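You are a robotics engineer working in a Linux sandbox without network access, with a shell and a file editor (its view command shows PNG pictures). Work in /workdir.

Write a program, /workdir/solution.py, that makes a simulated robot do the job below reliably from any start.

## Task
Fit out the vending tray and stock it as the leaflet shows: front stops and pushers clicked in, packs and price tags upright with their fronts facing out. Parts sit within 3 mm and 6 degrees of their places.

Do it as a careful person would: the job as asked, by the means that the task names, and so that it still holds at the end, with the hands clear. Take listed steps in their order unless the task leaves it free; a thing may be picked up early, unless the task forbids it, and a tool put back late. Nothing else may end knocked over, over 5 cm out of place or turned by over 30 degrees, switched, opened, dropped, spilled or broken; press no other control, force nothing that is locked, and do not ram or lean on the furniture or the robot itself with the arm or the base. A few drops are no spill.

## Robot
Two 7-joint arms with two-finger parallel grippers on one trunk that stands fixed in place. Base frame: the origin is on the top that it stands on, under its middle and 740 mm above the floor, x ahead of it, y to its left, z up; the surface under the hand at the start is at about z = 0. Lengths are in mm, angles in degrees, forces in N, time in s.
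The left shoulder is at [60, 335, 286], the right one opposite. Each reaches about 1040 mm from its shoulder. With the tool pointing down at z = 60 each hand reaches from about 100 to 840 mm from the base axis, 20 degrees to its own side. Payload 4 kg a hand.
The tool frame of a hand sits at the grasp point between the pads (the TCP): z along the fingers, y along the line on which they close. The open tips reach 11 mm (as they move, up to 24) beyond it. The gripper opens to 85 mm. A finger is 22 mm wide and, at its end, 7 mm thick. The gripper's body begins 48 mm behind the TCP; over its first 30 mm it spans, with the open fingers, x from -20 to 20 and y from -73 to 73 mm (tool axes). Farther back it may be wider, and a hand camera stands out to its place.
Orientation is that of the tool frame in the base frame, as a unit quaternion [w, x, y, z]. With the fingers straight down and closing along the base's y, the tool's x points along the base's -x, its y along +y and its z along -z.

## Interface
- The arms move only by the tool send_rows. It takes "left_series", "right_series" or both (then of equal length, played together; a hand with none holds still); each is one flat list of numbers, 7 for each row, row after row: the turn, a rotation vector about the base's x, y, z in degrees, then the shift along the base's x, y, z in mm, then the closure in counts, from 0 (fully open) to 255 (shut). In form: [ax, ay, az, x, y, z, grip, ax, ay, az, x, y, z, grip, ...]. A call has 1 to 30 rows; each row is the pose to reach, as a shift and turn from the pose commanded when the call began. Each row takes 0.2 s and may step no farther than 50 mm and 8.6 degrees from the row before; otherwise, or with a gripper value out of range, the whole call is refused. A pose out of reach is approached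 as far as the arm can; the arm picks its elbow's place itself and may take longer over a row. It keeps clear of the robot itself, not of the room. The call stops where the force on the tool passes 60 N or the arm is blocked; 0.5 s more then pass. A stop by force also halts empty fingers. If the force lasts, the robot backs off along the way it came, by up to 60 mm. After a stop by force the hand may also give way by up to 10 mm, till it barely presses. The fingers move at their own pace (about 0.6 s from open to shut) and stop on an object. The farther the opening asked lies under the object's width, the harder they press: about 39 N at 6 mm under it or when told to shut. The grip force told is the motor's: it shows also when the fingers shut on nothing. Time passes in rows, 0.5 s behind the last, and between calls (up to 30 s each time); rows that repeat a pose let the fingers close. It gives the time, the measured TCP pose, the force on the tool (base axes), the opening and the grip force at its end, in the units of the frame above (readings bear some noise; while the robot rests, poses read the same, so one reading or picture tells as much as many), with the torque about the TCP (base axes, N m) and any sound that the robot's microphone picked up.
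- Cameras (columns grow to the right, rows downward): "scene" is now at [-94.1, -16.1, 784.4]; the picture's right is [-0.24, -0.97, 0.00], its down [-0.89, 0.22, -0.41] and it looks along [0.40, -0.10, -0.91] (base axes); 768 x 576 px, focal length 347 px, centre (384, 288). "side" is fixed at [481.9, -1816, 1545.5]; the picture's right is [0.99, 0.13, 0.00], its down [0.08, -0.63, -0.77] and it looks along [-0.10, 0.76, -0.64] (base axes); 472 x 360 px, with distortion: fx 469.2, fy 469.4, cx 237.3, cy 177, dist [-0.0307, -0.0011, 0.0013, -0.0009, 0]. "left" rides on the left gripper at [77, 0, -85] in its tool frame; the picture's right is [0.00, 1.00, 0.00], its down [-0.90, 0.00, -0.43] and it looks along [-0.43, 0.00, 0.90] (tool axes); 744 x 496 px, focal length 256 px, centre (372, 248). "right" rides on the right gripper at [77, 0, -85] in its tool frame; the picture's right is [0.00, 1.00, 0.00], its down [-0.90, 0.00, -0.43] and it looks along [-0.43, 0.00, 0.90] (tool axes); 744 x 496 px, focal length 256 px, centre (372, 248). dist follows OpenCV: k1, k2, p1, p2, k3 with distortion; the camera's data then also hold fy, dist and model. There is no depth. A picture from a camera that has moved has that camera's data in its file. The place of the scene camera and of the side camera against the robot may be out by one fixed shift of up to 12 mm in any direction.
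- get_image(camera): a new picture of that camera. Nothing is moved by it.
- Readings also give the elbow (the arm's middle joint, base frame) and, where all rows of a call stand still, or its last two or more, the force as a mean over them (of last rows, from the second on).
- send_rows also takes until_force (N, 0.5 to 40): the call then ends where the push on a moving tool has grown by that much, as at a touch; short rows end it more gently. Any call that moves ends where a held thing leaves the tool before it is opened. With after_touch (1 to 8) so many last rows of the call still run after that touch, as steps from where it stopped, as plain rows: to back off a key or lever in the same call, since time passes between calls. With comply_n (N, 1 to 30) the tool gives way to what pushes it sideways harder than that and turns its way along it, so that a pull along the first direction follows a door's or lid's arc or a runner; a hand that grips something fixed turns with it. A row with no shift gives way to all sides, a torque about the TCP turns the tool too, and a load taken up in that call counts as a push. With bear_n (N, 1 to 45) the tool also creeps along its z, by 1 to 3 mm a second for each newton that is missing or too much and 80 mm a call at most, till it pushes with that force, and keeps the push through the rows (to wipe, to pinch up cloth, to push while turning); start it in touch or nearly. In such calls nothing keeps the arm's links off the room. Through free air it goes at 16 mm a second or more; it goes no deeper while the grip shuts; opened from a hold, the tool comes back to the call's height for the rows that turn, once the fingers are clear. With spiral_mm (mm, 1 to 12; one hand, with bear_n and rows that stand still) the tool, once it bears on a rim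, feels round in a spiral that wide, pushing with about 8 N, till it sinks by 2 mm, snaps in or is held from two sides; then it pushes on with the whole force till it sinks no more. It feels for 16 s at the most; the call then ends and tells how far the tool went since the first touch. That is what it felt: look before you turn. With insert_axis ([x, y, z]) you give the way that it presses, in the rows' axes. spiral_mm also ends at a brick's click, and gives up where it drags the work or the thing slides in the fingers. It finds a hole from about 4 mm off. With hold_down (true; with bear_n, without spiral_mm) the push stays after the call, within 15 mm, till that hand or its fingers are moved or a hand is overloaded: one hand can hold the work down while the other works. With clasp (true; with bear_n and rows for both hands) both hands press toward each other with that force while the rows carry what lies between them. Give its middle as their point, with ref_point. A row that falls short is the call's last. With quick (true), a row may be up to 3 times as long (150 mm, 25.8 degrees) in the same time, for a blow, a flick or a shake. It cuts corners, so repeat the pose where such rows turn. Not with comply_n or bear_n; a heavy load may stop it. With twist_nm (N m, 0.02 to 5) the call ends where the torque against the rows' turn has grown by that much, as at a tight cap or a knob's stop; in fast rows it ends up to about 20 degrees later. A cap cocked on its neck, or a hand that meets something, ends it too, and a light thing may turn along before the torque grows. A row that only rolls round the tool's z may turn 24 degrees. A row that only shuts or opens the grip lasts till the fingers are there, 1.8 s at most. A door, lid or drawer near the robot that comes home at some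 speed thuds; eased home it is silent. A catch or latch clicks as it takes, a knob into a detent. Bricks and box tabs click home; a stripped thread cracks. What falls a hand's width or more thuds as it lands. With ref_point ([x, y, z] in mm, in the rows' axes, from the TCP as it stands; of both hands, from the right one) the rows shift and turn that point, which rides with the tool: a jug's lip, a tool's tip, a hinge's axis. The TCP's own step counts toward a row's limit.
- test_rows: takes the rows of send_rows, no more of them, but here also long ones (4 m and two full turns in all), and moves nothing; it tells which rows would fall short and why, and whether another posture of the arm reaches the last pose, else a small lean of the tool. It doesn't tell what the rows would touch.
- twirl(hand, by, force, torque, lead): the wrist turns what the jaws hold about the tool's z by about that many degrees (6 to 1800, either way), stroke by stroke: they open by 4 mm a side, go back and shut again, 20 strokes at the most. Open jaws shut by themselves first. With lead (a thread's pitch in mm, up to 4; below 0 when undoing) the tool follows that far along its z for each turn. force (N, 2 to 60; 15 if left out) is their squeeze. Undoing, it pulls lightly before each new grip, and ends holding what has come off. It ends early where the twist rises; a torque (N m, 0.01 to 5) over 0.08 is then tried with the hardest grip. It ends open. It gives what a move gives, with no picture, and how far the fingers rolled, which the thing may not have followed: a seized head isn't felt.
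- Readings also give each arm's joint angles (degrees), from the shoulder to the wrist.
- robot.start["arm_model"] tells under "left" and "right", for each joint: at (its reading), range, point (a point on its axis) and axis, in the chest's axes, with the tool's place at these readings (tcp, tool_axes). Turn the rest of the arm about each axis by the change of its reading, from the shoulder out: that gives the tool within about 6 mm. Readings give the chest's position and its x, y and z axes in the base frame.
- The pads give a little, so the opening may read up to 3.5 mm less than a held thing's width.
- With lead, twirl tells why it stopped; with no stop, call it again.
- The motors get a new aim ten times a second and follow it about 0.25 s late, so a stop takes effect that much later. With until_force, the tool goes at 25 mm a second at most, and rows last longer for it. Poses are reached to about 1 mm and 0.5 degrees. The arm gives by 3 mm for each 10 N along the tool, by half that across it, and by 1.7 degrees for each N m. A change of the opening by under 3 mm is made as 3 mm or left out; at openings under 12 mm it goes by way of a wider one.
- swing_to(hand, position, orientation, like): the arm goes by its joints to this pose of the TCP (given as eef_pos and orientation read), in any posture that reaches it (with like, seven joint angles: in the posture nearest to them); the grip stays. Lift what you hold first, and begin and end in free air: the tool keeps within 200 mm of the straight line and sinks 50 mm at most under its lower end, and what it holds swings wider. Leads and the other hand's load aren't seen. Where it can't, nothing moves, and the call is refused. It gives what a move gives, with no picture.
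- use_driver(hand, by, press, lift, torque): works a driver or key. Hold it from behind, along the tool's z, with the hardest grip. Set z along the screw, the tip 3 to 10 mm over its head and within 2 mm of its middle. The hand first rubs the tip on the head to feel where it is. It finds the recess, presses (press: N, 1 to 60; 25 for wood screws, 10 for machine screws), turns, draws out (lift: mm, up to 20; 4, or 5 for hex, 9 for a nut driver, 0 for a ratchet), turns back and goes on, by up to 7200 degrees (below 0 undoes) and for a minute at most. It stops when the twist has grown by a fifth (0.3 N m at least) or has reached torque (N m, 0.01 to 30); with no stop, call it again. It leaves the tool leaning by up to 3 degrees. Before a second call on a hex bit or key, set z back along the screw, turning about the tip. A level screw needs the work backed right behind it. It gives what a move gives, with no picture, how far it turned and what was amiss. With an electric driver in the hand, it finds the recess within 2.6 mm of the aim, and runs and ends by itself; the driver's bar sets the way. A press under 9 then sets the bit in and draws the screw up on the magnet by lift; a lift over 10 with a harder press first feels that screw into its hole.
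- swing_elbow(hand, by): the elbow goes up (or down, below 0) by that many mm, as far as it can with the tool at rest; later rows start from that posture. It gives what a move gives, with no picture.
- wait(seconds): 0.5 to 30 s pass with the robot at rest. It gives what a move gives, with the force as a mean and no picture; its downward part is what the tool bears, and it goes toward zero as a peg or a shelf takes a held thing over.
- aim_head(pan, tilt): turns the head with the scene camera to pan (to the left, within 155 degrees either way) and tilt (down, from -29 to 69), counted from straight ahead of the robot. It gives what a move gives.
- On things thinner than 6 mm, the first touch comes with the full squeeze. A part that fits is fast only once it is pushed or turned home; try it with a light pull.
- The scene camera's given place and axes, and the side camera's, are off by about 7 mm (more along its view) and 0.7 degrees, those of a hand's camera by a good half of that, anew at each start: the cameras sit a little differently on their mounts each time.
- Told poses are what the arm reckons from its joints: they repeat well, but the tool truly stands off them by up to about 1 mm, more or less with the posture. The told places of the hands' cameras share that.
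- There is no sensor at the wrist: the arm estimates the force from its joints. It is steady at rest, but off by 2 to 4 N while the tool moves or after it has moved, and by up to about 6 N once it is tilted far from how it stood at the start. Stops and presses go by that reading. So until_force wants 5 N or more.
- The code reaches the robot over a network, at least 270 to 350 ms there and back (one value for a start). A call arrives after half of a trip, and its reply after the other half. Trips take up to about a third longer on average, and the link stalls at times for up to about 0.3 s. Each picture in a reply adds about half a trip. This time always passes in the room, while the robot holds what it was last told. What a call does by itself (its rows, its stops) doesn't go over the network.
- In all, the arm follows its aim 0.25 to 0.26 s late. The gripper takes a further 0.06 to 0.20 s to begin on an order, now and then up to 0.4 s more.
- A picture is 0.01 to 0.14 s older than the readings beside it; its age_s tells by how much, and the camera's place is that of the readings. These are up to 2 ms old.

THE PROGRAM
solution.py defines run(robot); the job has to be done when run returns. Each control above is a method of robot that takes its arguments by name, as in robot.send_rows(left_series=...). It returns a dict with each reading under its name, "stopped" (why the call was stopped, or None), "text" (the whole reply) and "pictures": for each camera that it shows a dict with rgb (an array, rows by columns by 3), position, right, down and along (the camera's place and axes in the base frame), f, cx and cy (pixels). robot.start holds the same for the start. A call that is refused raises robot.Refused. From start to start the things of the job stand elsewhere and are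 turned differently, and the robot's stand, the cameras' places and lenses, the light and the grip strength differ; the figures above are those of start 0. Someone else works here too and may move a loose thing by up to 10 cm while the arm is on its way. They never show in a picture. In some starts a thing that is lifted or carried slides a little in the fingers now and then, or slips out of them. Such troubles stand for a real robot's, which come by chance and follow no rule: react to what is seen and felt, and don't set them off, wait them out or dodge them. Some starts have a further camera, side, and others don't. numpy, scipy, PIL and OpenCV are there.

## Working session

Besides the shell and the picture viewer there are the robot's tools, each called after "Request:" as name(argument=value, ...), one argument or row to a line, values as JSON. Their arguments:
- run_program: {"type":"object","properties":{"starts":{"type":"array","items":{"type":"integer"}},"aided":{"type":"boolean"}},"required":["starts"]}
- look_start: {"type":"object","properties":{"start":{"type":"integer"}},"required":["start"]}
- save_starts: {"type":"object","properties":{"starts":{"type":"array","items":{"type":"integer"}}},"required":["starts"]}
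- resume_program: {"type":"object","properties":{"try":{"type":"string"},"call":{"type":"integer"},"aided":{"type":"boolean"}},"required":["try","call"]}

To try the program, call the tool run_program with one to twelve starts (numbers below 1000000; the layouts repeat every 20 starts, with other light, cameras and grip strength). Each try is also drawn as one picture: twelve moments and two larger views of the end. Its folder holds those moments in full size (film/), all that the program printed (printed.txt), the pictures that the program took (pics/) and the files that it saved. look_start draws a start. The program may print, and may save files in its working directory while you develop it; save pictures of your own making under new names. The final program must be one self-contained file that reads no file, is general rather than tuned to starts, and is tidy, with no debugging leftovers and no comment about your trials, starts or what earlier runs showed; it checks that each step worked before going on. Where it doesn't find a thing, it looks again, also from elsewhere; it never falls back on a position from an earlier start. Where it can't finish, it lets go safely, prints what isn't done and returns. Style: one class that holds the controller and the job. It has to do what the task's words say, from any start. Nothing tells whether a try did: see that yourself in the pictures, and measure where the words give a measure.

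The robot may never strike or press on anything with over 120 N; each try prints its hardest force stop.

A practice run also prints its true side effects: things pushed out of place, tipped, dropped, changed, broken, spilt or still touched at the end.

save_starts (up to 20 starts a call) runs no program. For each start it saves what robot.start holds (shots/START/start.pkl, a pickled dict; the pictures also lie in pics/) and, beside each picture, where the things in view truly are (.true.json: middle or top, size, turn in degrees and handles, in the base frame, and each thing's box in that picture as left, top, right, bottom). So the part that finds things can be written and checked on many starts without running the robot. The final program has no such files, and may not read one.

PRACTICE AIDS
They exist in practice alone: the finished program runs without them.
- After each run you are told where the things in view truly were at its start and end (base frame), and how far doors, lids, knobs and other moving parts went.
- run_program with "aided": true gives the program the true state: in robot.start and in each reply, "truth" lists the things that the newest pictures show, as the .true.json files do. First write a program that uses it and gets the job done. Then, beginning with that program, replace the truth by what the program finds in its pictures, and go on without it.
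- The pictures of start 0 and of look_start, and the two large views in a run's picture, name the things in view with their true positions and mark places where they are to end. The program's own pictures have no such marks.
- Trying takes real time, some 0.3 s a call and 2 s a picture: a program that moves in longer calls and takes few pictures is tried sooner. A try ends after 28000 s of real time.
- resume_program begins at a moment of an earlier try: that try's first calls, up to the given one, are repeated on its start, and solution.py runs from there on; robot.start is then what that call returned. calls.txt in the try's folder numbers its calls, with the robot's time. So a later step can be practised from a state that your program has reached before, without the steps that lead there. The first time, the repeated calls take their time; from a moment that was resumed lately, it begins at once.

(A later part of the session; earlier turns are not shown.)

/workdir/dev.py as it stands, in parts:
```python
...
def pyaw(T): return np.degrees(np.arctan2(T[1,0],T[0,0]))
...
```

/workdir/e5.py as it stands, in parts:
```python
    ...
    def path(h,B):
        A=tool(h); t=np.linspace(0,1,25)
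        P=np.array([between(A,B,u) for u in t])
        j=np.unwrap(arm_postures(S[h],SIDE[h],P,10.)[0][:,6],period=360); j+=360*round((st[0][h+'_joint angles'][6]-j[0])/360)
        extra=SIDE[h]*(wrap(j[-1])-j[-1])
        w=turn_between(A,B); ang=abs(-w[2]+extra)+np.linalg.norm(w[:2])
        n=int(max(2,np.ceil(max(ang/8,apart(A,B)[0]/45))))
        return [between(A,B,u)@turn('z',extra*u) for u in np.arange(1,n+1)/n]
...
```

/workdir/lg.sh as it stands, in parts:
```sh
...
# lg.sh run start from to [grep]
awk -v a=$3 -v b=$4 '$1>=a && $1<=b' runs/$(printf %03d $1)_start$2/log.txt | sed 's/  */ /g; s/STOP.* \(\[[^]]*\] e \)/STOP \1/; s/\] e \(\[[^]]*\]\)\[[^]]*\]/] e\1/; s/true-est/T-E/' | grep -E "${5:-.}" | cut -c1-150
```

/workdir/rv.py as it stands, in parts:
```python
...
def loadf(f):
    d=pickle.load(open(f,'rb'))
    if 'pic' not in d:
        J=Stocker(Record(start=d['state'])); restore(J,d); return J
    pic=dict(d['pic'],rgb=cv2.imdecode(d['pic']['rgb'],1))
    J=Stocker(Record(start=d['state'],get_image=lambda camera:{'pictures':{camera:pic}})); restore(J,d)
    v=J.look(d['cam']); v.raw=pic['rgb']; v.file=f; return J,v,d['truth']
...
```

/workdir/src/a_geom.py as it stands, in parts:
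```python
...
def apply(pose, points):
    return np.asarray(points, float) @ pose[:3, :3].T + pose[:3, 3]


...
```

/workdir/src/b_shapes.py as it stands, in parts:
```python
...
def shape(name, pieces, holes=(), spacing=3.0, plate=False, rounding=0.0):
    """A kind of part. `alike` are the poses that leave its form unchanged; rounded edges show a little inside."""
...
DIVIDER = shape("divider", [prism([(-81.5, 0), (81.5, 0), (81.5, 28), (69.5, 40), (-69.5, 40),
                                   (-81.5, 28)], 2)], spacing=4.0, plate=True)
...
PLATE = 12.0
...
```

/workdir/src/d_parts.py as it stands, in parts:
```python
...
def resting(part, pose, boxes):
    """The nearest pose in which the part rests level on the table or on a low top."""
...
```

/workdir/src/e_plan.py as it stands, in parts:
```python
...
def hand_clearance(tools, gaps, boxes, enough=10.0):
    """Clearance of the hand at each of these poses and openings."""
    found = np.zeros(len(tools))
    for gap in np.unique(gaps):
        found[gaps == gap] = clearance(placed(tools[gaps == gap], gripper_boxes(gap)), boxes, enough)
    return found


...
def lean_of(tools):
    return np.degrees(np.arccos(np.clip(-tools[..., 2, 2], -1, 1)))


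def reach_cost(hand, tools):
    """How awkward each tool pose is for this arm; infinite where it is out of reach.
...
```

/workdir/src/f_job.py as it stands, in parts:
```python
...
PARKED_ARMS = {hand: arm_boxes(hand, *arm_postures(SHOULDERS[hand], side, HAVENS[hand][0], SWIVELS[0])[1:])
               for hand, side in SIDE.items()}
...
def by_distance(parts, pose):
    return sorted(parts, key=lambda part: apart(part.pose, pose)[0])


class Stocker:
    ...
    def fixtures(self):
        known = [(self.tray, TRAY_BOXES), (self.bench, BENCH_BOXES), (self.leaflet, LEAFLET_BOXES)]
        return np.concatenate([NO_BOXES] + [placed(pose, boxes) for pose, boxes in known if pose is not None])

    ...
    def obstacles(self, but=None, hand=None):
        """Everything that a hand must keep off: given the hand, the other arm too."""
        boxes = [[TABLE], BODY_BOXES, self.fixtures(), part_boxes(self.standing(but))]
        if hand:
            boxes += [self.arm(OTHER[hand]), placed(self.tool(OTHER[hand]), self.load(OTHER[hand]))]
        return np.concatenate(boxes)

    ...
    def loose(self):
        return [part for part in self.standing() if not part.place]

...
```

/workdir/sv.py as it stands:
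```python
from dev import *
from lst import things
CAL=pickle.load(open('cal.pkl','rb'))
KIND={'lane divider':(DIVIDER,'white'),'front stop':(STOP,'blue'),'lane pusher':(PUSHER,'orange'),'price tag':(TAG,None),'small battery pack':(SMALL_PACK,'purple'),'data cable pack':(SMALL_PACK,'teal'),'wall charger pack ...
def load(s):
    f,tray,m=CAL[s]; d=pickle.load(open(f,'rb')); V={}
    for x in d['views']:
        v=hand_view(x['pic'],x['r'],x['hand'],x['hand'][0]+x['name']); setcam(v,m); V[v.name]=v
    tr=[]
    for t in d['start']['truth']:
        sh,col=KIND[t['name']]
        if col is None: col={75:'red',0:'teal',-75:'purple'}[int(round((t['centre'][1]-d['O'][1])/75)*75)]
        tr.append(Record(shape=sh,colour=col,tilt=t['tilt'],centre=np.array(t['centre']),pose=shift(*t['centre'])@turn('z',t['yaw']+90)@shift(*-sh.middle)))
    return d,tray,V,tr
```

```bash
cd /workdir; for s in 28 30 32; do echo "#### $s"; grep -nE "== fill|!!|^ *[0-9.]+ - |plan|OK" runs/013_start$s/log.txt | sed 's/  */ /g' | cut -c1-150 | awk 'NR>0' > /tmp/l$s.txt; wc -l /tmp/l$s.txt; done; head -60 /tmp/l28.txt
```

```text
#### 28
494 /tmp/l28.txt
#### 30
206 /tmp/l30.txt
#### 32
302 /tmp/l32.txt
4: 13.3 - view_of
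7: 20.7 - view_of
10: 25.2 - view_of
13: 29.7 - view_of
16: 34.1 - view_of
19: 37.4 - view_of
23: 49.3 - view_of
26: 52.4 - view_of
29: 56.3 - view_of
32: 60.8 - view_of
35: 66.0 - view_of
39: 76.8 - view_of
62: 89.7 == fill ['white divider at x -8, y -100'] call 31
63: 89.7 plan left inf [476.6 421.4 2. ] lean 90 open 18 cpu 0.0
64: 89.7 plan left 0.5 [398.3 258.7 50.1] lean 0 open 18 cpu 1.0
65: 89.7 plan left 0.6 [398.7 326.4 50.1] lean 0 open 18 cpu 0.7
66: 89.7 plan left 0.6 [397.9 292.6 50.1] lean 0 open 18 cpu 0.8
67: 89.7 plan left 0.5 [398.3 258.7 50.1] lean 0 open 18 cpu 1.0
78: 124.0 plan left -1.0 [398.3 258.6 50.1] lean 0 open 18 cpu 1.0
88: 127.6 plan left -1.0 [398.2 258.8 50.1] lean 0 open 18 cpu 1.0
92: 137.4 !! send the divider left the hand
93: 137.4 == fill ['white divider at x -8, y -100'] call 39
94: 137.4 - free_hands
96: 140.4 - search
97: 140.4 - view_of
101: 143.8 plan left inf [476.6 421.5 2. ] lean 90 open 18 cpu 0.0
102: 143.8 plan left 0.1 [397.8 258.8 50.1] lean 0 open 18 cpu 1.0
103: 143.8 plan left 0.1 [397.9 326.7 50.1] lean 0 open 18 cpu 0.7
104: 143.8 plan left 0.1 [398. 292.8 50.1] lean 0 open 18 cpu 0.8
105: 143.8 plan left 0.1 [397.8 258.8 50.1] lean 0 open 18 cpu 1.0
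116: 153.7 plan left -1.0 [397.6 259. 50.1] lean 0 open 18 cpu 1.0
126: 157.2 plan left -1.0 [397.6 258.9 50.1] lean 0 open 18 cpu 1.0
144: 183.9 OK white divider at x -8, y -100
145: 183.9 == fill ['white divider at x -8, y -40'] call 59
146: 183.9 plan left inf [476.8 421.3 2. ] lean 90 open 18 cpu 0.0
147: 183.9 plan left 0.4 [398.2 326.6 50.1] lean 0 open 18 cpu 0.7
148: 183.9 plan left 0.3 [398.2 292.8 50.1] lean 0 open 18 cpu 0.8
149: 183.9 plan left 0.3 [398.2 292.8 50.1] lean 0 open 18 cpu 0.8
159: 194.6 plan left -1.0 [398. 292.9 50.1] lean 0 open 18 cpu 0.8
168: 197.8 plan left -1.0 [398.3 292.9 50.1] lean 0 open 18 cpu 0.8
186: 223.8 OK white divider at x -8, y -40
187: 223.8 == fill ['white divider at x -8, y 40'] call 76
188: 223.8 plan left inf [476.8 421.4 2. ] lean 90 open 18 cpu 0.0
189: 223.8 plan left 0.3 [398.2 326.8 50.1] lean 0 open 18 cpu 0.6
190: 223.8 plan left 0.3 [404.2 326.8 50.1] lean 0 open 18 cpu 0.6
198: 233.4 plan left -1.0 [398.1 326.9 50.1] lean 0 open 18 cpu 0.6
206: 236.1 plan left -1.0 [398. 326.7 50.1] lean 0 open 18 cpu 0.6
224: 262.1 OK white divider at x -8, y 40
225: 262.1 == fill ['white divider at x -8, y 100'] call 93
226: 262.1 plan left inf [476.6 421.4 2. ] lean 90 open 18 cpu 0.0
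227: 262.1 plan left inf [476.6 421.4 2. ] lean 90 open 18 cpu 0.0
228: 262.1 - move_aside
229: 262.1 plan left inf [476.6 421.4 2. ] lean 90 open 18 cpu 0.0
230: 262.1 plan left 0.6 [425.3 443.9 59.1] lean 0 open 18 cpu 0.7
238: 274.1 plan left -0.8 [425.1 443.5 59.1] lean 0 open 18 cpu 0.7
244: 277.0 plan left -0.8 [425.4 443.8 59.1] lean 0 open 18 cpu 0.7
249: 286.3 - put_down
254: 297.7 plan left inf [476.9 421.5 2. ] lean 90 open 18 cpu 0.0
255: 297.7 - move_aside
256: 297.7 plan left inf [476.9 421.5 2. ] lean 90 open 18 cpu 0.0
```

```bash
cd /workdir; export OMP_NUM_THREADS=1; cat dev.py | head -60; sed -n 40,62p runs/013_start28/log.txt | cut -c1-170; ls runs/013_start28 | grep -v '^v' | head -30; cat t9.py
```

```text
import pickle,glob,json,time,sys
for f in sorted(glob.glob('/workdir/src/[a-f]_*.py')): exec(compile(open(f).read(),f,'exec'))
np.set_printoptions(precision=2,suppress=True,linewidth=170)
def tool_of(r,h):
    T=shift(*r[h+'_eef_pos']); T[:3,:3]=Rotation.from_quat(r[h+'_orientation'],scalar_first=True).as_matrix(); return T
def hand_view(pic,r,h,name=''):
    v=make_view(pic); v.hand=h; v.name=name; v.tool=tool_of(r,h); v.raw=pic['rgb']; v.gap=r[h+'_finger_gap']
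    v.screens=placed(v.tool,gripper_boxes(v.gap)[:-3]); v.blind=box_mask(v,grown(v.screens,4)); return v
def snapview(f,h):
    d=pickle.load(open(f,'rb')); return hand_view(d['pic'],d['r'],h,f.split('snap_')[1][:-4])
def calib(views,tray):
    S=[]
    for v in views:
        sc,p=match_tray(v,tray[:2,3],30,[np.degrees(np.arctan2(tray[1,0],tray[0,0]))],1.5)
        p,e,n=fit_lines(v,STRIPES,p,np.array([5,5,8,1,1,2.]),reaches=(7,4,2)); S.append((v,e)); v.q=(round(sc,2),n)
    return calibrate(S,tray)
def setcam(v,mounts):
    v.camera=v.told@mounts[v.hand]; v.blind=box_mask(v,grown(v.screens,1.5))
def draw_boxes(im,v,B,s=1,col=(0,255,0)):
    for c in corners(B):
        if ((c-v.camera[:3,3])@v.camera[:3,2]).min()<5: continue
        p=(project(v,c)+.5)*s-.5
        for i in range(8):
            for b in(1,2,4):
                if not i&b: cv2.line(im,tuple(np.int32(p[i]*8).tolist()),tuple(np.int32(p[i|b]*8).tolist()),col,1,cv2.LINE_AA,3)
def big(v,s): return cv2.resize(np.ascontiguousarray(v.raw[:,:,::-1]),None,fx=s,fy=s,interpolation=cv2.INTER_CUBIC)
def sheet(ims,cols,name='a'):
    h=max(i.shape[0] for i in ims); w=max(i.shape[1] for i in ims); W=np.zeros((h*((len(ims)+cols-1)//cols),w*cols,3),np.uint8)
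    for k,i in enumerate(ims): W[(k//cols)*h:(k//cols)*h+i.shape[0],(k%cols)*w:(k%cols)*w+i.shape[1]]=i
    cv2.imwrite(f'/workdir/pics/{name}.png',W)
def pyaw(T): return np.degrees(np.arctan2(T[1,0],T[0,0]))
def ortho(v,frame,a,b,plane,val,s=8,gain=1.0,gamma=.7):
    """a: (axis,from,to) across ; b: (axis,from,to) down ; plane axis = val"""
    ua=np.arange(a[1],a[2],np.sign(a[2]-a[1])/s); ub=np.arange(b[1],b[2],np.sign(b[2]-b[1])/s)
    P=np.zeros((len(ub),len(ua),3)); P[...,a[0]]=ua[None]; P[...,b[0]]=ub[:,None]; P[...,plane]=val
    px=project(v,apply(frame,P)).astype(np.float32)
    im=cv2.remap(np.ascontiguousarray(v.raw[:,:,::-1]),px[...,0],px[...,1],cv2.INTER_CUBIC)
    im=np.clip(255*(im/255.*gain)**gamma,0,255).astype(np.uint8)
    st=1 if s>=10 else 2 if s>=5 else 10 if s>=1.5 else 20; lab=5 if s>=10 else 10 if s>=4 else 20 if s>=2 else 100 if s<1.5 else 50
    for k,(ax,f,t) in enumerate((a,b)):
        for u in range(int(min(f,t)),int(max(f,t))+1):
            if u%st: continue
            p=int(round(abs(u-f)*s)); L=12 if u%lab==0 else 5
            cv2.line(im,(p,0) if k==0 else (0,p),(p,L) if k==0 else (L,p),(0,255,255),1)
            if u%lab==0: cv2.putText(im,str(u),(p-12,24) if k==0 else (14,p+4),0,.4,(0,255,255),1)
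    return im
def draw_part(im,v,part,pose,s,col=(0,255,0)):
    o=apply(inverse(pose),v.camera[:3,3]); L=part.shape.edges; d=np.linalg.norm(L[:,:3]-o,axis=1)
    L=L[piece_hits(o,unit(L[:,:3]-o),part.shape.pieces)[0]>d-.7]
    for p in (project(v,apply(pose,L[:,:3]))+.5)*s-.5:
        if np.abs(p).max()<1e4: cv2.circle(im,tuple(np.int32(p*8).tolist()),8,col,-1,cv2.LINE_AA,3)
def crop(im,v,pt,s,w,h=None):
    c=np.int32((project(v,pt)+.5)*s); h=h or w; im=cv2.copyMakeBorder(im,h,h,w,w,0); c=np.clip(c,0,[im.shape[1]-2*w,im.shape[0]-2*h]); return im[c[1]+h//2:c[1]+h//2+h,c[0]+w//2:c[0]+w//2+w]
  82.6    r 18   [ 230.8 -740.3  299.7] e [ 0.8 -0.3 -0.3][ 0.  -0.1  0.1] F [ 0.9 -1.  -0.3] g 85.1 0.2
  89.7    l 30   [ 213.8 -222.   275.6] e [-0.3 -0.3  0.6][0.1 0.2 0.1] F [-0.7 -0.2 -0.6] g 85.1 0.1
  89.7 look 13 left call 31 [ 58  43 -38  56  25  88 -59]
  89.7     note red large pack [ 424.  -213.3   52.5] t0 m0.78 sh1.00 L1 true-est [-0.   0.3  0.5] yaw -0 tilt 0
  89.7     note purple small pack [ 286.  -185.5   37. ] t0 m0.74 sh1.00 L1 true-est [0.  0.5 0. ] yaw 1 tilt 0
  89.7     note purple small pack [ 200.4 -165.    37. ] t0 m0.67 sh1.00 L0 true-est [ 1.6 -1.   0. ] yaw 6 tilt 0
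  89.7     note teal small pack [ 334.6 -162.8   37. ] t0 m0.68 sh1.00 L1 true-est [0.4 0.8 0. ] yaw 0 tilt 0
  89.7     note teal small pack [ 342.1 -256.6   37. ] t0 m0.79 sh1.00 L2 true-est [-0.1 -0.4  0. ] yaw -1 tilt 0
  89.7     note purple price tag [462.3 -25.1  20. ] t0 m0.77 sh0.84 L36 true-est [0.7 0.1 0. ] yaw -1 tilt 0
  89.7     note red price tag [463.8 124.7  18.8] t1 m0.73 sh0.81 L35 true-est [-0.8  0.3  1.2] yaw 1 tilt 0
  89.7     note teal price tag [462.   49.9  20. ] t0 m0.72 sh0.91 L26 true-est [ 1.   0.1 -0. ] yaw 0 tilt 0
  89.7     note orange pusher [ 208.6 -296.8   12.5] t90 m0.93 sh1.00 L231 
  89.7     note orange pusher [435.6 445.   25. ] t0 m0.92 sh1.00 L119 true-est [-0.6 -0.   0. ] yaw 0 tilt 0
  89.7     note orange pusher [367.3 462.4  25. ] t0 m0.91 sh1.00 L142 true-est [-0.3 -0.4  0. ] yaw -1 tilt 0
  89.7     note white divider [401.6 401.3   2. ] t90 m0.90 sh1.00 L0 true-est [-0.6  0.7  0. ] yaw -5 tilt 90
  89.7     note white divider [398.3 258.7  24. ] t0 m0.89 sh1.00 L0 true-est [-0.3  0.3 -0. ] yaw -0 tilt 0
  89.7     note white divider [398.7 326.4  24. ] t0 m0.80 sh1.00 L0 true-est [-0.7  0.6  0. ] yaw -180 tilt 0
  89.7     note white divider [397.9 292.6  24. ] t0 m0.83 sh1.00 L0 true-est [ 0.1  0.4 -0. ] yaw -180 tilt 0
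  89.7     note blue front stop [208.5 252.8  15. ] t0 m0.98 sh1.00 L216 true-est [-0.5 -0.8  0. ] yaw -0 tilt 0
  89.7     note blue front stop [272.2 344.2  15. ] t0 m1.01 sh1.00 L157 
  89.7     note blue front stop [154.6 297.9  15. ] t0 m0.88 sh1.00 L246 true-est [-0.6 -0.9  0. ] yaw -1 tilt 0
  89.7 survey [335.   49.9] -0.07 -0.03 [335.5  50.4] [517.2 -13.7] {'left': (array([ 0.5,  1. , -3.1]), array([-0.1,  0.1,  0. ])), 'right': (array([ 0.8, -2. ,  0.3]), 
  89.7 == fill ['white divider at x -8, y -100'] call 31
c0031.pkl
c0039.pkl
c0059.pkl
c0076.pkl
c0093.pkl
c0190.pkl
c0259.pkl
c0318.pkl
c0417.pkl
c0514.pkl
c0595.pkl
c0695.pkl
calls.txt
film
film.png
log.txt
pics
printed.txt
solution.py
# kinematic dry run: perfect robot, no vision
from sv import *
def fwd(h,T):
    j,e,w=arm_postures(SHOULDERS[h],SIDE[h],T,10.); return np.degrees(np.arcsin((e-SHOULDERS[h])[:2]@unit((w-SHOULDERS[h])[:2])/UPPER_ARM)),j,e
_route=route
def route(hand,start,goal,roll,load,boxes,lowest):
    r=_route(hand,start,goal,roll,load,boxes,lowest)
    if not r:
        ends=np.array([clearance(placed(np.array([start,goal]),load),b[None],6.0) for b in boxes]); import traceback
        print('NOWAY',[f.name for f in traceback.extract_stack()[-4:-2]],start[:3,3].round(),round(lean_of(start)),goal[:3,3].round(),round(lean_of(goal)),lowest,[(int(k),len(boxes),boxes[k,:3,3].round(),boxes[k,3,:3].round(),ends[k].round(1)) for k in np.nonzero(ends.min(1)<3)[0]][:3])
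        pickle.dump((hand,start,goal,roll,load,boxes,lowest),open(f'/tmp/noway{s}_{J.rows}.pkl','wb'))
    return r
import dev; dev.route=route
class Fake(Stocker):
    def send(s,h,poses,**o):
        st=s.state=dict(s.state); stop=False
        if s.held(h) and o.get('until_force'):
            p=s.held(h); low=[apply(T@p.grip,p.shape.points)[:,2].min() for T in poses]
            on=box_distance(apply(poses[-1]@p.grip,p.shape.middle)*(1,1,0),placed(s.tray,TRAY_BOXES[1:2]))<1
            floor=PLATE if on else 0
            if low[-1]<floor: poses=[raised(poses[-1],floor-low[-1])]; stop=True
        elif o.get('until_force') and not s.held(OTHER[h]):
            lo=corners(placed(poses[-1],gripper_boxes(s.gaps[h])))[...,2].min()
            if lo<0: poses=[raised(poses[-1],-lo)]; stop=True
        for T in poses:
            f,j,e=fwd(h,T); s.rows+=1
            if f<s.worst[0]: s.worst=(f,h,T[:3,3].round())
            s.j7=max(s.j7,abs(j[6]))
        st[h+'_eef_pos']=T[:3,3]; st[h+'_orientation']=np.roll(Rotation.from_matrix(T[:3,:3]).as_quat(),1); j[1]=abs(j[1]); st[h+'_joint angles']=j; st[h+'_elbow']=e
        st[h+'_finger_gap']=s.gaps[h]; st[h+'_finger_force']=20; s.aims[h]=T; return stop
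    def grip(s,h,part,k,pose):
        s.gaps[h]=part.shape.grasps.width[k]; s.send(h,[s.aims[h]]); part.grip=inverse(part.shape.grasps.pose[k]); part.hand,part.width,part.grasp=h,s.gaps[h],k
    def look(s,c): s.looks.append((c[0],*apply(s.tool(c),(77,0,-85)).round().astype(int),int(pyaw(s.tool(c)@turn('y',180))),int(fwd(c,s.tool(c))[0]))); return None
    def refresh(s,*a): pass
    def track_tray(s,*a): pass
    def fault(s,*a): return None
    def read_print(s,p): pass
    def press(s,h,part,place,most): part.place,place.part=place,part
    def move_aside(s,p): s.txt+=' ASIDE'; Stocker.move_aside(s,p)
    def seat(s,part,pl,se):
        s.txt+=f' {pl.shape.name[:2]}:{part.hand[0]}'+(f'/{lean_of(part.shape.grasps.pose[part.grasp]):.0f}' if lean_of(part.shape.grasps.pose[part.grasp])>5 else ''); Stocker.seat(s,part,pl,se)
    def pick(s,plan,se):
        if plan.cost>(8.5 if plan.handed else 3.5) and se['left'][1] is not None:
            p=plan.part; k=plan.grasp; g=p.shape.grasps; T=plan.tool
            print('HIGH',p.colour,p.shape.name,p.pose[:3,3].round(),round(pyaw(p.pose)),plan.hand,'H'*plan.handed,'%.1f'%plan.cost,'reach %.1f %.1f'%tuple(reach_cost(plan.hand,np.array([T,raised(T,55)]))),'pick %.1f'%s.costs_at(plan.hand,p,plan.pose,HOVER,(14,8))[0][k],'hold %.1f'%hold_costs(p)[k],'seatgrasp %.1f total %.1f'%(seating_costs(p)[k],se[plan.hand][0][k]),'w',g.width[k],g.contact[k].round(),'any %.1f'%s.plan(p,{h:(0.,None) for h in SIDE}).cost)
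        plan=Stocker.pick(s,plan,se); s.txt+=f" [{plan.hand[0]}{'H' if plan.handed else ''}{plan.cost:.1f}"+(f"/{lean_of(plan.tool):.0f}]" if lean_of(plan.tool)>12 else ']'); return plan
for s in map(int,sys.argv[1:]):
    f,tray,m=CAL[s]; d=pickle.load(open(f,'rb')); F=pickle.load(open(f'found/found{s}.pkl','rb')); t0=time.time()
    J=Fake(Record(start=d['start'],Refused=KeyError)); J.rows=0; J.worst=(99,); J.j7=0; J.looks=[]; J.txt=''
    for h in SIDE: J.park(h)
    J.tray=tray; J.leaflet=F.pop(); x,y=tray[:2,3]
    for hand,side in SIDE.items():
        used=[]
        for height, slant in ((380, 0.1), (230, 0.15), (155, 0.3), (230, 0.25)): J.view_of((x, y), height, used, slant, [hand])
        for there in (x + 100, x - 100): J.view_of((there, y + side * 280), 360, [])
    print(s,tray[:2,3].round(),' '.join(','.join(map(str,l)) for l in J.looks),'worst',J.worst,J.j7); J.worst=(99,)
    J.bench=shift(*tray[:2,3])
    for a,b,P in F:
        p=[p for p in J.parts if p.pose is None and (p.shape.name,p.colour)==(a,b)][0]; p.pose=P
    for p in J.missing(): J.parts.remove(p); print('missing',p.shape.name)
    J.survey=lambda:None; J.search=lambda:None
    J.work(); print('  ',J.txt,'| worst',J.worst,'j7 %.0f'%J.j7,'rows',J.rows,f'{time.time()-t0:.0f}s',flush=True)
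```

```bash
cd /workdir; export OMP_NUM_THREADS=1; ls runs/013_start28/c0*; cat > /tmp/a.py <<'E'
import sys; sys.path.insert(0,'/workdir')
from rv import *
for c in (93,190,259,318):
    J=loadf(f'/workdir/runs/013_start28/c{c:04d}.pkl')
    p=[p for p in J.loose() if p.shape is DIVIDER][0]
    print(c,apply(p.pose,p.shape.middle),pyaw(p.pose),[ (q.shape.name,q.pose[:2,3].round()) for q in by_distance(J.loose(),p.pose)[1:4]])
    pose=resting(p,p.pose,J.fixtures()); print(pose)
    g=DIVIDER.grasps; tools=pose@g.pose
    boxes=np.concatenate([J.obstacles(p),PARKED_ARMS['right']])
    w=np.nonzero(lean_of(tools)<62)[0]
    low = boxes[:, 2, 3] + boxes[:, 3, 2] < PLATE + 1
    print(len(w))
    r=reach_cost('left',tools[w]); a=hand_clearance(tools[w],g.width[w],boxes[low]); b=hand_clearance(tools[w],g.width[w],boxes[~low])
    led=boxes[low&(boxes[:,2,3]>0)]
    for k in range(len(w)):
        if lean_of(tools[w[k]])<10 and k%3==0: print(tools[w[k],:3,3],g.width[w[k]],r[k],a[k].round(2),b[k].round(1),[hand_clearance(tools[w[k:k+1]],g.width[w[k:k+1]]+e,led).round(1) for e in (14,8)])
    break
E
python3 /tmp/a.py | head -60; python3 rv.py 13 28 9
```

```text
runs/013_start28/c0031.pkl
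runs/013_start28/c0039.pkl
runs/013_start28/c0059.pkl
runs/013_start28/c0076.pkl
runs/013_start28/c0093.pkl
runs/013_start28/c0190.pkl
runs/013_start28/c0259.pkl
runs/013_start28/c0318.pkl
runs/013_start28/c0417.pkl
runs/013_start28/c0514.pkl
runs/013_start28/c0595.pkl
runs/013_start28/c0695.pkl
93 [401.59 401.22   1.97] -178.32233208147255 [('pusher', array([436., 445.])), ('pusher', array([367., 462.])), ('front stop', array([272., 344.]))]
[[ -1.     0.    -0.03 402.17]
 [ -0.03  -0.     1.   381.23]
 [ -0.     1.     0.     2.  ]
 [  0.     0.     0.     1.  ]]
90
[467.56 403.16  23.  ] 40 inf 0.07 0.1 [array([0.1]), array([0.1])]
[464.56 403.07  23.  ] 40 0.0 -1.54 -1.5 [array([-1.3]), array([-2.4])]
[458.56 402.89  23.  ] 40 0.122410504006596 -3.27 -5.6 [array([-3.]), array([-3.2])]
[455.56 402.8   23.  ] 40 0.0 -3.86 -5.7 [array([-3.3]), array([-4.4])]
[449.57 402.63  23.  ] 40 0.11433740100583109 -4.27 -5.8 [array([-3.3]), array([-4.4])]
[446.57 402.54  23.  ] 40 0.0 -4.47 -5.8 [array([-3.3]), array([-4.4])]
[440.57 402.36  23.  ] 40 0.11114048588727206 -4.88 -9.3 [array([-3.3]), array([-4.4])]
[437.57 402.28  23.  ] 40 0.0 -5.08 -10.0 [array([-3.3]), array([-4.4])]
[431.57 402.1   23.  ] 40 0.154283008288623 -5.14 -12.3 [array([-3.3]), array([-4.4])]
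[428.58 402.01  23.  ] 40 0.0890242706385087 -5.14 -15.2 [array([-3.3]), array([-4.4])]
[422.58 401.84  23.  ] 40 0.29192197545834236 -5.14 -11.7 [array([-3.3]), array([-4.4])]
[419.58 401.75  23.  ] 40 0.22996745204902463 -5.01 -10.0 [array([-3.3]), array([-4.4])]
[413.58 401.57  23.  ] 40 0.42986635490171515 -3.06 -8.5 [array([-1.3]), array([-2.4])]
[410.58 401.49  23.  ] 40 0.3839940517209833 -3.15 -5.5 [array([-1.3]), array([-2.4])]
[404.59 401.31  23.  ] 40 0.5682214536748011 -3.32 0.4 [array([-1.3]), array([-2.4])]
[401.59 401.22  23.  ] 40 0.5516914273998875 -3.41 3.4 [array([-1.3]), array([-2.4])]
[395.59 401.05  23.  ] 40 0.7070870512351837 -3.59 9.4 [array([-1.3]), array([-2.4])]
[392.59 400.96  23.  ] 40 0.7329745678975894 -3.61 10.0 [array([-1.3]), array([-2.4])]
[386.59 400.78  23.  ] 40 0.8465536847508637 -3.61 6.9 [array([-1.3]), array([-2.4])]
[383.59 400.7   23.  ] 40 0.8931959018916249 -3.61 6.7 [array([-1.3]), array([-2.4])]
[377.6  400.52  23.  ] 40 0.994570186257866 -3.61 1.8 [array([-1.3]), array([-2.4])]
[374.6  400.43  23.  ] 40 1.0509297087705036 -3.61 -1.2 [array([-1.3]), array([-2.4])]
[368.6  400.26  23.  ] 40 1.1749124222067333 -3.62 -7.2 [array([-1.3]), array([-2.4])]
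[365.6  400.17  23.  ] 40 1.2425037539289447 -3.62 -7.6 [array([-1.3]), array([-2.4])]
[359.6  399.99  23.  ] 40 1.3888068826804965 -3.62 -7.6 [array([-1.3]), array([-2.4])]
[356.61 399.91  23.  ] 40 1.4674863823733857 -3.62 -7.6 [array([-1.3]), array([-2.4])]
[350.61 399.73  23.  ] 40 1.6358171603597844 -3.62 -7.8 [array([-1.3]), array([-2.4])]
[347.61 399.64  23.  ] 40 1.7254325159683437 -3.62 -8.9 [array([-1.3]), array([-2.4])]
[341.61 399.47  23.  ] 40 1.9154640964233054 -3.62 -8.9 [array([-1.3]), array([-2.4])]
[338.61 399.38  23.  ] 40 2.015835361003394 -3.62 -6.3 [array([-1.3]), array([-2.4])]
```

View /workdir/runs/013_start28/film.png

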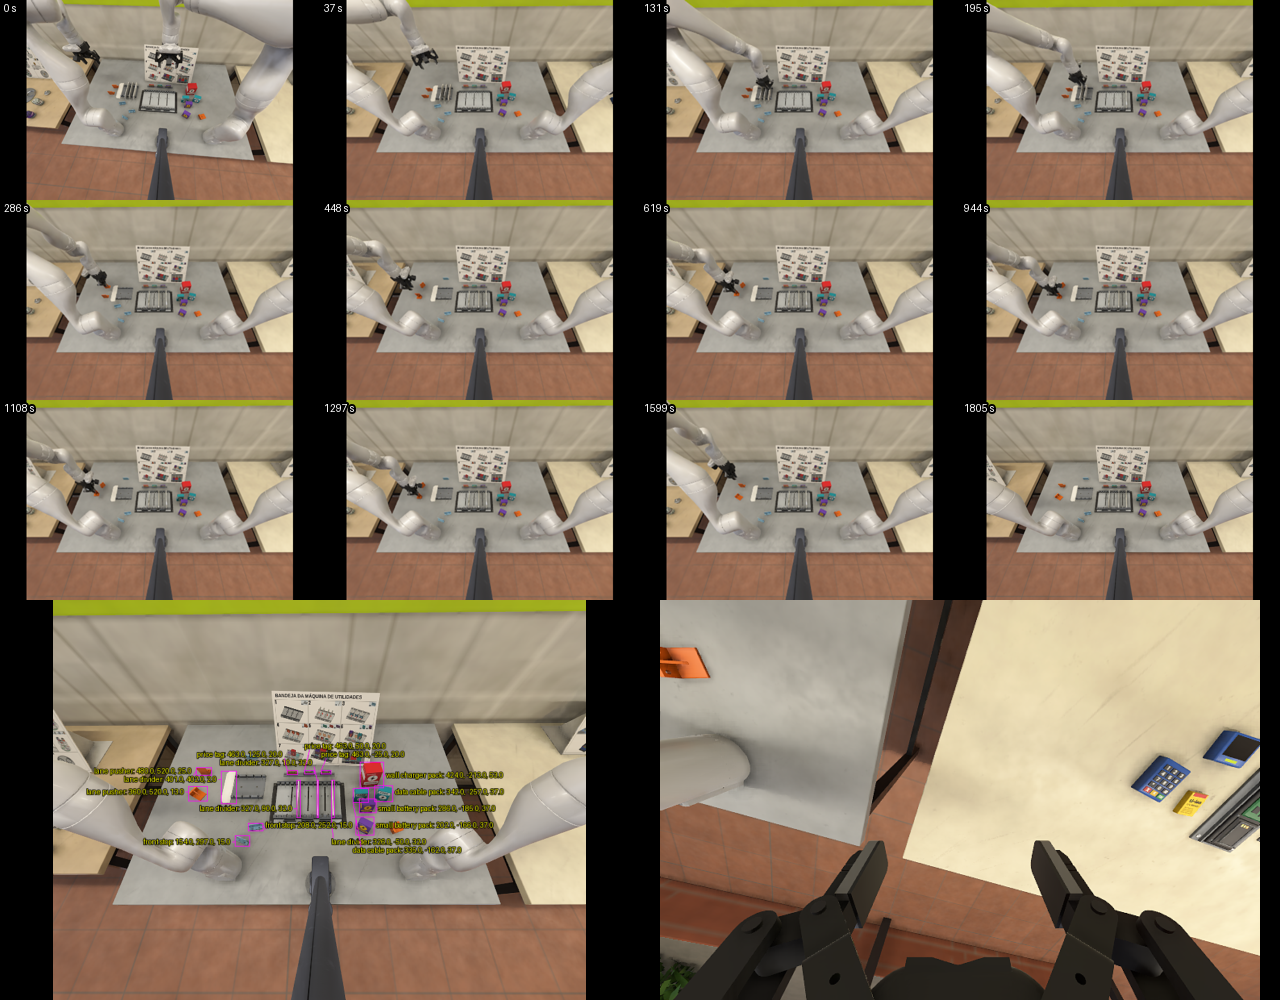

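```bash
cd /workdir; grep -nE "!!|== fill|- (unwind|move_aside|hand_over|put_down)" runs/013_start30/log.txt | sed 's/  */ /g' | cut -c1-110 | tail -50
```

```text
107: 156.1 == fill ['white divider at x -8, y -40'] call 50
149: 198.5 == fill ['white divider at x -8, y 40'] call 67
171: 219.1 !! send the divider left the hand
172: 219.1 == fill ['white divider at x -8, y 40'] call 75
218: 256.4 == fill ['white divider at x -8, y 100'] call 95
255: 291.9 == fill ['blue front stop at x -72, y 70'] call 112
262: 312.4 !! pick the right hand fell short of its pose
263: 312.4 == fill ['blue front stop at x -72, y 70'] call 114
270: 312.4 - unwind
316: 384.0 == fill ['blue front stop at x -72, y 0'] call 148
363: 444.8 == fill ['blue front stop at x -72, y -70'] call 177
380: 472.2 - hand_over
390: 500.7 - unwind
417: 548.1 == fill ['orange pusher at x 6, y 70'] call 220
422: 548.1 - unwind
452: 607.1 == fill ['orange pusher at x 6, y 0'] call 240
483: 646.6 == fill ['orange pusher at x 6, y -70'] call 259
523: 695.0 == fill ['purple price tag at x -100, y 70'] call 283
555: 725.3 == fill ['red price tag at x -100, y 0'] call 300
586: 756.3 == fill ['teal price tag at x -100, y -70'] call 317
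616: 798.3 == fill ['purple small pack at x -22, y 70'] call 335
621: 806.0 !! pick the left hand fell short of its pose
622: 806.0 == fill ['purple small pack at x -22, y 70'] call 336
628: 806.0 - unwind
630: 810.5 !! pick no clear way for the left hand
631: 810.5 == fill ['purple small pack at x -22, y 70'] call 337
638: 815.2 !! pick the left hand fell short of its pose
639: 815.2 == fill ['purple small pack at x -22, y 70'] call 338
645: 815.2 - unwind
648: 820.9 !! pick the left hand fell short of its pose
649: 820.9 == fill ['purple small pack at x -22, y 70'] call 340
655: 820.9 - unwind
658: 826.8 !! pick the left hand fell short of its pose
659: 826.8 == fill ['purple small pack at x -22, y 70'] call 342
665: 826.8 - unwind
668: 832.3 !! pick the left hand fell short of its pose
669: 832.3 == fill ['purple small pack at x -22, y 70'] call 344
675: 832.3 - unwind
678: 838.1 !! pick the left hand fell short of its pose
679: 838.1 == fill ['purple small pack at x -22, y 70'] call 346
685: 838.1 - unwind
688: 843.7 !! pick the left hand fell short of its pose
691: 843.7 - unwind
694: 845.9 !! withdraw the left hand fell short of its pose
697: 845.9 - unwind
700: 848.0 !! withdraw the left hand fell short of its pose
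703: 848.0 - unwind
706: 850.2 !! withdraw the left hand fell short of its pose
709: 850.2 - unwind
712: 852.4 !! withdraw the left hand fell short of its pose
```

```bash
cd /workdir; grep -nE "!!|== fill|- (unwind|move_aside|hand_over|put_down)" runs/013_start32/log.txt | sed 's/  */ /g' | cut -c1-110 | tail -34
```

```text
292: 380.6 - hand_over
317: 429.8 == fill ['orange pusher at x 6, y 70'] call 167
350: 471.3 == fill ['orange pusher at x 6, y 0'] call 187
381: 508.1 == fill ['orange pusher at x 6, y -70'] call 206
398: 532.6 - hand_over
424: 582.2 == fill ['purple price tag at x -100, y 70'] call 237
427: 582.2 - unwind
458: 638.9 == fill ['red price tag at x -100, y 0'] call 257
489: 671.4 == fill ['teal price tag at x -100, y -70'] call 274
519: 713.1 == fill ['purple small pack at x -22, y 70'] call 292
553: 750.2 == fill ['purple small pack at x -49, y 70'] call 309
556: 750.2 - move_aside
634: 798.8 !! pick the small pack does not stay in one place
635: 798.8 == fill ['purple small pack at x -49, y 70'] call 340
640: 798.8 - move_aside
717: 841.2 !! pick the small pack does not stay in one place
718: 841.2 == fill ['purple small pack at x -49, y 70'] call 370
723: 841.2 - move_aside
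800: 884.0 !! pick the small pack does not stay in one place
801: 884.0 == fill ['purple small pack at x -49, y 70'] call 400
806: 884.0 - move_aside
883: 927.5 !! pick the small pack does not stay in one place
884: 927.5 == fill ['purple small pack at x -49, y 70'] call 430
889: 927.5 - move_aside
966: 970.2 !! pick the small pack does not stay in one place
967: 970.2 == fill ['purple small pack at x -49, y 70'] call 460
972: 970.2 - move_aside
1049:1012.3 !! pick the small pack does not stay in one place
1050:1012.3 == fill ['purple small pack at x -49, y 70'] call 490
1055:1012.3 - move_aside
1132:1053.8 !! pick the small pack does not stay in one place
1133:1053.8 == fill ['purple small pack at x -49, y 70'] call 520
1138:1053.8 - move_aside
1215:1095.0 !! pick the small pack does not stay in one place
```

```bash
cd /workdir; sed -n '255,272p;380,395p;417,428p;616,660p' runs/013_start30/log.txt | sed 's/  */ /g' | cut -c1-190; cat js.py; sed -n 336,345p runs/013_start30/calls.txt | cut -c1-300
```

```text
 291.9 == fill ['blue front stop at x -72, y 70'] call 112
 291.9 plan left 8.0 handed [257.4 126.8 27.1] lean 25 open 64 cpu 0.6
 291.9 plan right 2.6 [313.1 328.2 41.1] lean 0 open 17 cpu 0.5
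 291.9 plan left 4.3 [186.1 274.6 44.8] lean 30 open 17 cpu 0.5
 291.9 plan left 1.4 [317.9 346.7 43. ] lean 15 open 17 cpu 0.5
 300.7 l 24 [230. 740.3 299.5] e [-0. 0.3 -0.5][-0.1 0.2 0.2] F [ 1. -1.4 0.7] g 11.8 0.0
 312.4 r 30 [474.6 184.9 302.3] e [ 4.6 -8.8 -1.7][ 0.3 -0.2 -0.4] F [ 0.9 -0.1 -0.4] g 17.0 0.1 right hand out of reach, approached as far as the arm can: row 30 (row 30: joint 4 at its end
 312.4 !! pick the right hand fell short of its pose
 312.4 == fill ['blue front stop at x -72, y 70'] call 114
 312.4 - free_hands
 312.4 - search
 312.4 plan right 7.6 handed [258.6 128.3 27.3] lean 5 open 64 cpu 0.6
 312.4 plan right 4.8 [313.1 328.2 41.1] lean 0 open 17 cpu 0.5
 312.4 plan right 3.9 [184.3 277.7 43.3] lean 15 open 17 cpu 0.5
 312.4 plan right 0.5 [183. 280. 41.1] lean 0 open 17 cpu 0.5
 312.4 - unwind
 315.8 r 1 15 [474.8 184.8 302.4] e [ 0.2 -0.1 0.1][ 0. 0. -0.] F [ 1.2 -0.3 -0.4] g 17.0 0.0
 329.8 r 30 [221.2 258.4 149.2] e [-0.2 -0.5 -0. ][-0.2 0.2 0.1] F [-1.5 1.9 -0.7] g 17.0 0.1
 472.2 - hand_over
 478.4 r 22 [ 379.7 -303.6 191.2] e [-0.3 -1. -1.2][ 0.1 -0.1 0. ] F [ 2.9 3.3 -2.2] g 50.0 33.8
 485.6 l 30 [ 403. -160.4 192.9] e [ 0. -0.2 -0.4][-0.2 0. 0.3] F [-2.2 0. -1.8] g 18.9 0.1
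 487.0 l 2 [ 379.5 -198. 196.3] e [-0.1 -0.4 -0.6][-0.3 -0.1 0.1] F [-3.3 0.3 -1.7] g 18.9 0.0
 488.2 l 2 [ 379.9 -227.4 191.9] e [ 0.3 -0.2 0.2][-0.3 -0.1 0.1] F [-2.4 1.3 -1.2] g 18.9 0.0
 491.0 l 10 9 [ 380.1 -256.7 186.9] e [0.4 0. 0.5][ 0.2 -0.2 0.2] F [-3.6 0.5 -2.1] g 18.9 0.0
 492.7 l 2 [ 380. -256.6 188.3] e [0.3 0.1 1.9][ 0.5 -0.2 0.2] F [-3.5 -0.2 1.4] g 3.7 34.1
 494.9 r 2 [ 379.9 -303.1 191.7] e [-0. -0.2 -0.4][-0. -0.2 0. ] F [ 1.4 3.1 -1.4] g 62.2 0.1
 496.7 r 5 [ 379. -348.2 245.4] e [-0.7 -0.1 0.1][0. 0. 0.] F [ 1.3 2.8 -3.5] g 62.2 0.2
 500.7 r 15 [ 229.8 -740.1 299.2] e [-0.2 -0.1 -0.8][-0. 0.1 0.1] F [ 0.2 2.1 -1.3] g 62.2 0.0
 500.7 - unwind
 505.3 l 16 15 [ 379.9 -256.7 280.3] e [0.1 0.2 0.3][ 0.1 -0. 0. ] F [-3.4 -0.7 -1.5] g 3.0 34.1
 513.9 l 30 [ 259.2 -182. 140.6] e [0. 0.3 0.1][0.1 0.4 0.1] F [-0.2 -0.8 -1.1] g 3.0 33.7
 516.3 l 8 [ 219.1 -118.8 101.4] e [ 0.1 0. -0.1][ 0.1 -0.2 0.1] F [-0.5 -2.2 -0.8] g 3.0 34.3
 516.3 look 41 left call 203 [ 32 68 -83 96 -112 -81 146] HELD true-est [ 0.3 0.2 -0.8] yaw -0 tilt 0
 516.3 tray [-0.3 -0.6 0. ][0. 0. 0.1] 
 548.1 == fill ['orange pusher at x 6, y 70'] call 220
 548.1 plan left 0.7 [489.8 271.9 59.1] lean 0 open 18 cpu 1.0
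 548.1 plan left 0.7 [419.6 344.4 59.1] lean 0 open 18 cpu 1.0
 548.1 plan right 0.9 [ 319.2 -454.5 59.1] lean 0 open 18 cpu 0.5
 548.1 plan left 0.7 [489.8 271.9 59.1] lean 0 open 18 cpu 1.0
 548.1 - unwind
 560.4 l 30 15 [ 217.9 -119.8 279.9] e [-0.3 -0.6 -0.1][-0. 0. -0.] F [-0.4 -1.1 -0.7] g 10.7 0.1
 576.6 l 15 [489.7 271.3 145.1] e [-0.1 -0.6 0.1][-0. -0.2 0.3] F [-0.5 0.7 -0.4] g 18.1 0.0
 576.6 look 42 left call 224 [-20 34 -41 102 27 54 63]
 576.6 note orange pusher [498.2 270.9 25. ] t0 m0.99 sh1.00 L73 true-est [-0.2 -0.9 0. ] yaw -0 tilt 0
 576.6 note orange pusher [429.1 345.7 25. ] t0 m0.94 sh1.00 L69 true-est [-0.1 -0.7 0. ] yaw -1 tilt 0
 576.6 plan left -0.8 [487.7 272. 59.1] lean 0 open 18 cpu 1.0
 798.3 == fill ['purple small pack at x -22, y 70'] call 335
 798.3 plan left 0.5 [ 174. -339.2 79.1] lean 0 open 64 cpu 0.7
 798.3 plan left 0.8 [ 108.1 -128.7 79.1] lean 0 open 64 cpu 1.0
 798.3 plan left 0.5 [ 174. -339.2 72.1] lean 0 open 64 cpu 0.7
 806.0 l 15 [ 177.9 -328.4 144.1] e [ 3.9 10.8 -0.9][ 0.2 -0.1 -4.4] F [-0.6 -1.7 -0.5] g 63.6 0.1 left hand out of reach, approached as far as the arm can: row 15 (row 15: the arm would mee
 806.0 !! pick the left hand fell short of its pose
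 806.0 == fill ['purple small pack at x -22, y 70'] call 336
 806.0 - free_hands
 806.0 - search
 806.0 plan left 3.3 [ 174. -339.2 79.1] lean 0 open 64 cpu 0.7
 806.0 plan left 0.9 [ 108.1 -128.7 79.1] lean 0 open 64 cpu 1.0
 806.0 plan left 0.5 [ 116.8 -124.8 72.7] lean 15 open 64 cpu 1.0
 806.0 - unwind
 810.5 l 23 15 [ 177.1 -328.3 145.3] e [ -0.8 0.1 -134.7][-0.1 -0. -0.1] F [-0.1 -1.3 -1.2] g 63.6 0.2 left hand out of reach, approached as far as the arm can: row 1 (row 1: the arm would m
 810.5 !! pick no clear way for the left hand
 810.5 == fill ['purple small pack at x -22, y 70'] call 337
 810.5 - free_hands
 810.5 - search
 810.5 plan left 3.3 [ 174. -339.2 79.1] lean 0 open 64 cpu 0.7
 810.5 plan left 0.9 [ 108.1 -128.7 79.1] lean 0 open 64 cpu 1.0
 810.5 plan left 0.5 [ 116.8 -124.8 72.7] lean 15 open 64 cpu 1.0
 815.2 l 16 [ 177.3 -328.3 145.1] e [ 69.2 -199.6 0.1][ 0.1 -0.1 -17.9] F [-0.1 -1.3 -1.2] g 63.6 0.1 left hand out of reach, approached as far as the arm can: row 1 (row 1: the arm would me
 815.2 !! pick the left hand fell short of its pose
 815.2 == fill ['purple small pack at x -22, y 70'] call 338
 815.2 - free_hands
 815.2 - search
 815.2 plan left 3.3 [ 174. -339.2 79.1] lean 0 open 64 cpu 0.7
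 815.2 plan right 2.8 [ 110.7 -127.5 74.5] lean 15 open 64 cpu 1.0
 815.2 plan left 0.5 [ 108.7 -130.1 77.4] lean 15 open 39 cpu 1.0
 815.2 - unwind
 819.7 l 23 15 [ 177.3 -328.3 145.1] e [ 0. 0. -134.9][0. 0. 0.] F [ 0. -1.3 -1.3] g 63.6 0.1 left hand out of reach, approached as far as the arm can: row 1 (row 1: the arm would meet the o
 820.9 l 30 [ 177.3 -328.2 145.1] e [-348.5 -849. -153.1][ 0.1 -0.1 19.1] F [ 0. -1.4 -1.3] g 63.6 0.1 left hand out of reach, approached as far as the arm can: row 1 (row 1: the arm would m
 820.9 !! pick the left hand fell short of its pose
 820.9 == fill ['purple small pack at x -22, y 70'] call 340
 820.9 - free_hands
 820.9 - search
 820.9 plan left 3.3 [ 174. -339.2 79.1] lean 0 open 64 cpu 0.7
 820.9 plan right 2.8 [ 110.7 -127.5 74.5] lean 15 open 64 cpu 1.0
 820.9 plan left 0.5 [ 108.7 -130.1 77.4] lean 15 open 39 cpu 1.0
 820.9 - unwind
 825.6 l 23 15 [ 177.3 -328.3 145.1] e [ 0. -0.1 -134.9][-0. 0. 0.] F [ 0. -1.3 -1.3] g 63.6 0.0 left hand out of reach, approached as far as the arm can: row 1 (row 1: the arm would meet th
 826.8 l 30 [ 177.3 -328.2 145.1] e [-348.5 -849. -153.1][ 0.1 -0.1 19.1] F [ 0. -1.3 -1.3] g 63.6 0.1 left hand out of reach, approached as far as the arm can: row 1 (row 1: the arm would m
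 826.8 !! pick the left hand fell short of its pose
 826.8 == fill ['purple small pack at x -22, y 70'] call 342
 826.8 - free_hands
import pickle,glob,sys,numpy as np
np.set_printoptions(precision=0,suppress=True,linewidth=200)
def swivel(s,h):
    sd=1 if h=='left' else -1
    from scipy.spatial.transform import Rotation as R
    sh=np.array([60,335*sd,286.]); r=R.from_quat(np.roll(s[h+'_orientation'],-1)).as_matrix()
    w=np.array(s[h+'_eef_pos'])-309.5*r[:,2]-sh; e=np.array(s[h+'_elbow'])-sh
    u=w/np.linalg.norm(w); up=np.array([0,0,1.])-u[2]*u; up/=np.linalg.norm(up); out=np.cross(up,u)*sd
    return np.degrees(np.arctan2(e@out,e@up))
if __name__=='__main__':
  for f in sorted(glob.glob(f'runs/{int(sys.argv[1]):03d}_start{sys.argv[2]}/v*.pkl')):
    d=pickle.load(open(f,'rb')); s=d['state']; h=d['cam']
    if h=='scene': continue
    print(f[-7:-4],h[0],int(s['clock']),np.array(s[h+'_eef_pos']),np.array(s[h+'_joint angles']),'sw %.0f'%swivel(s,h))
336 820.9 s send_rows
337 825.6 s send_rows
338 826.8 s send_rows
339 831.2 s send_rows
340 832.3 s send_rows
341 836.9 s send_rows
342 838.1 s send_rows
343 842.5 s send_rows
344 843.7 s send_rows
345 844.7 s send_rows
```

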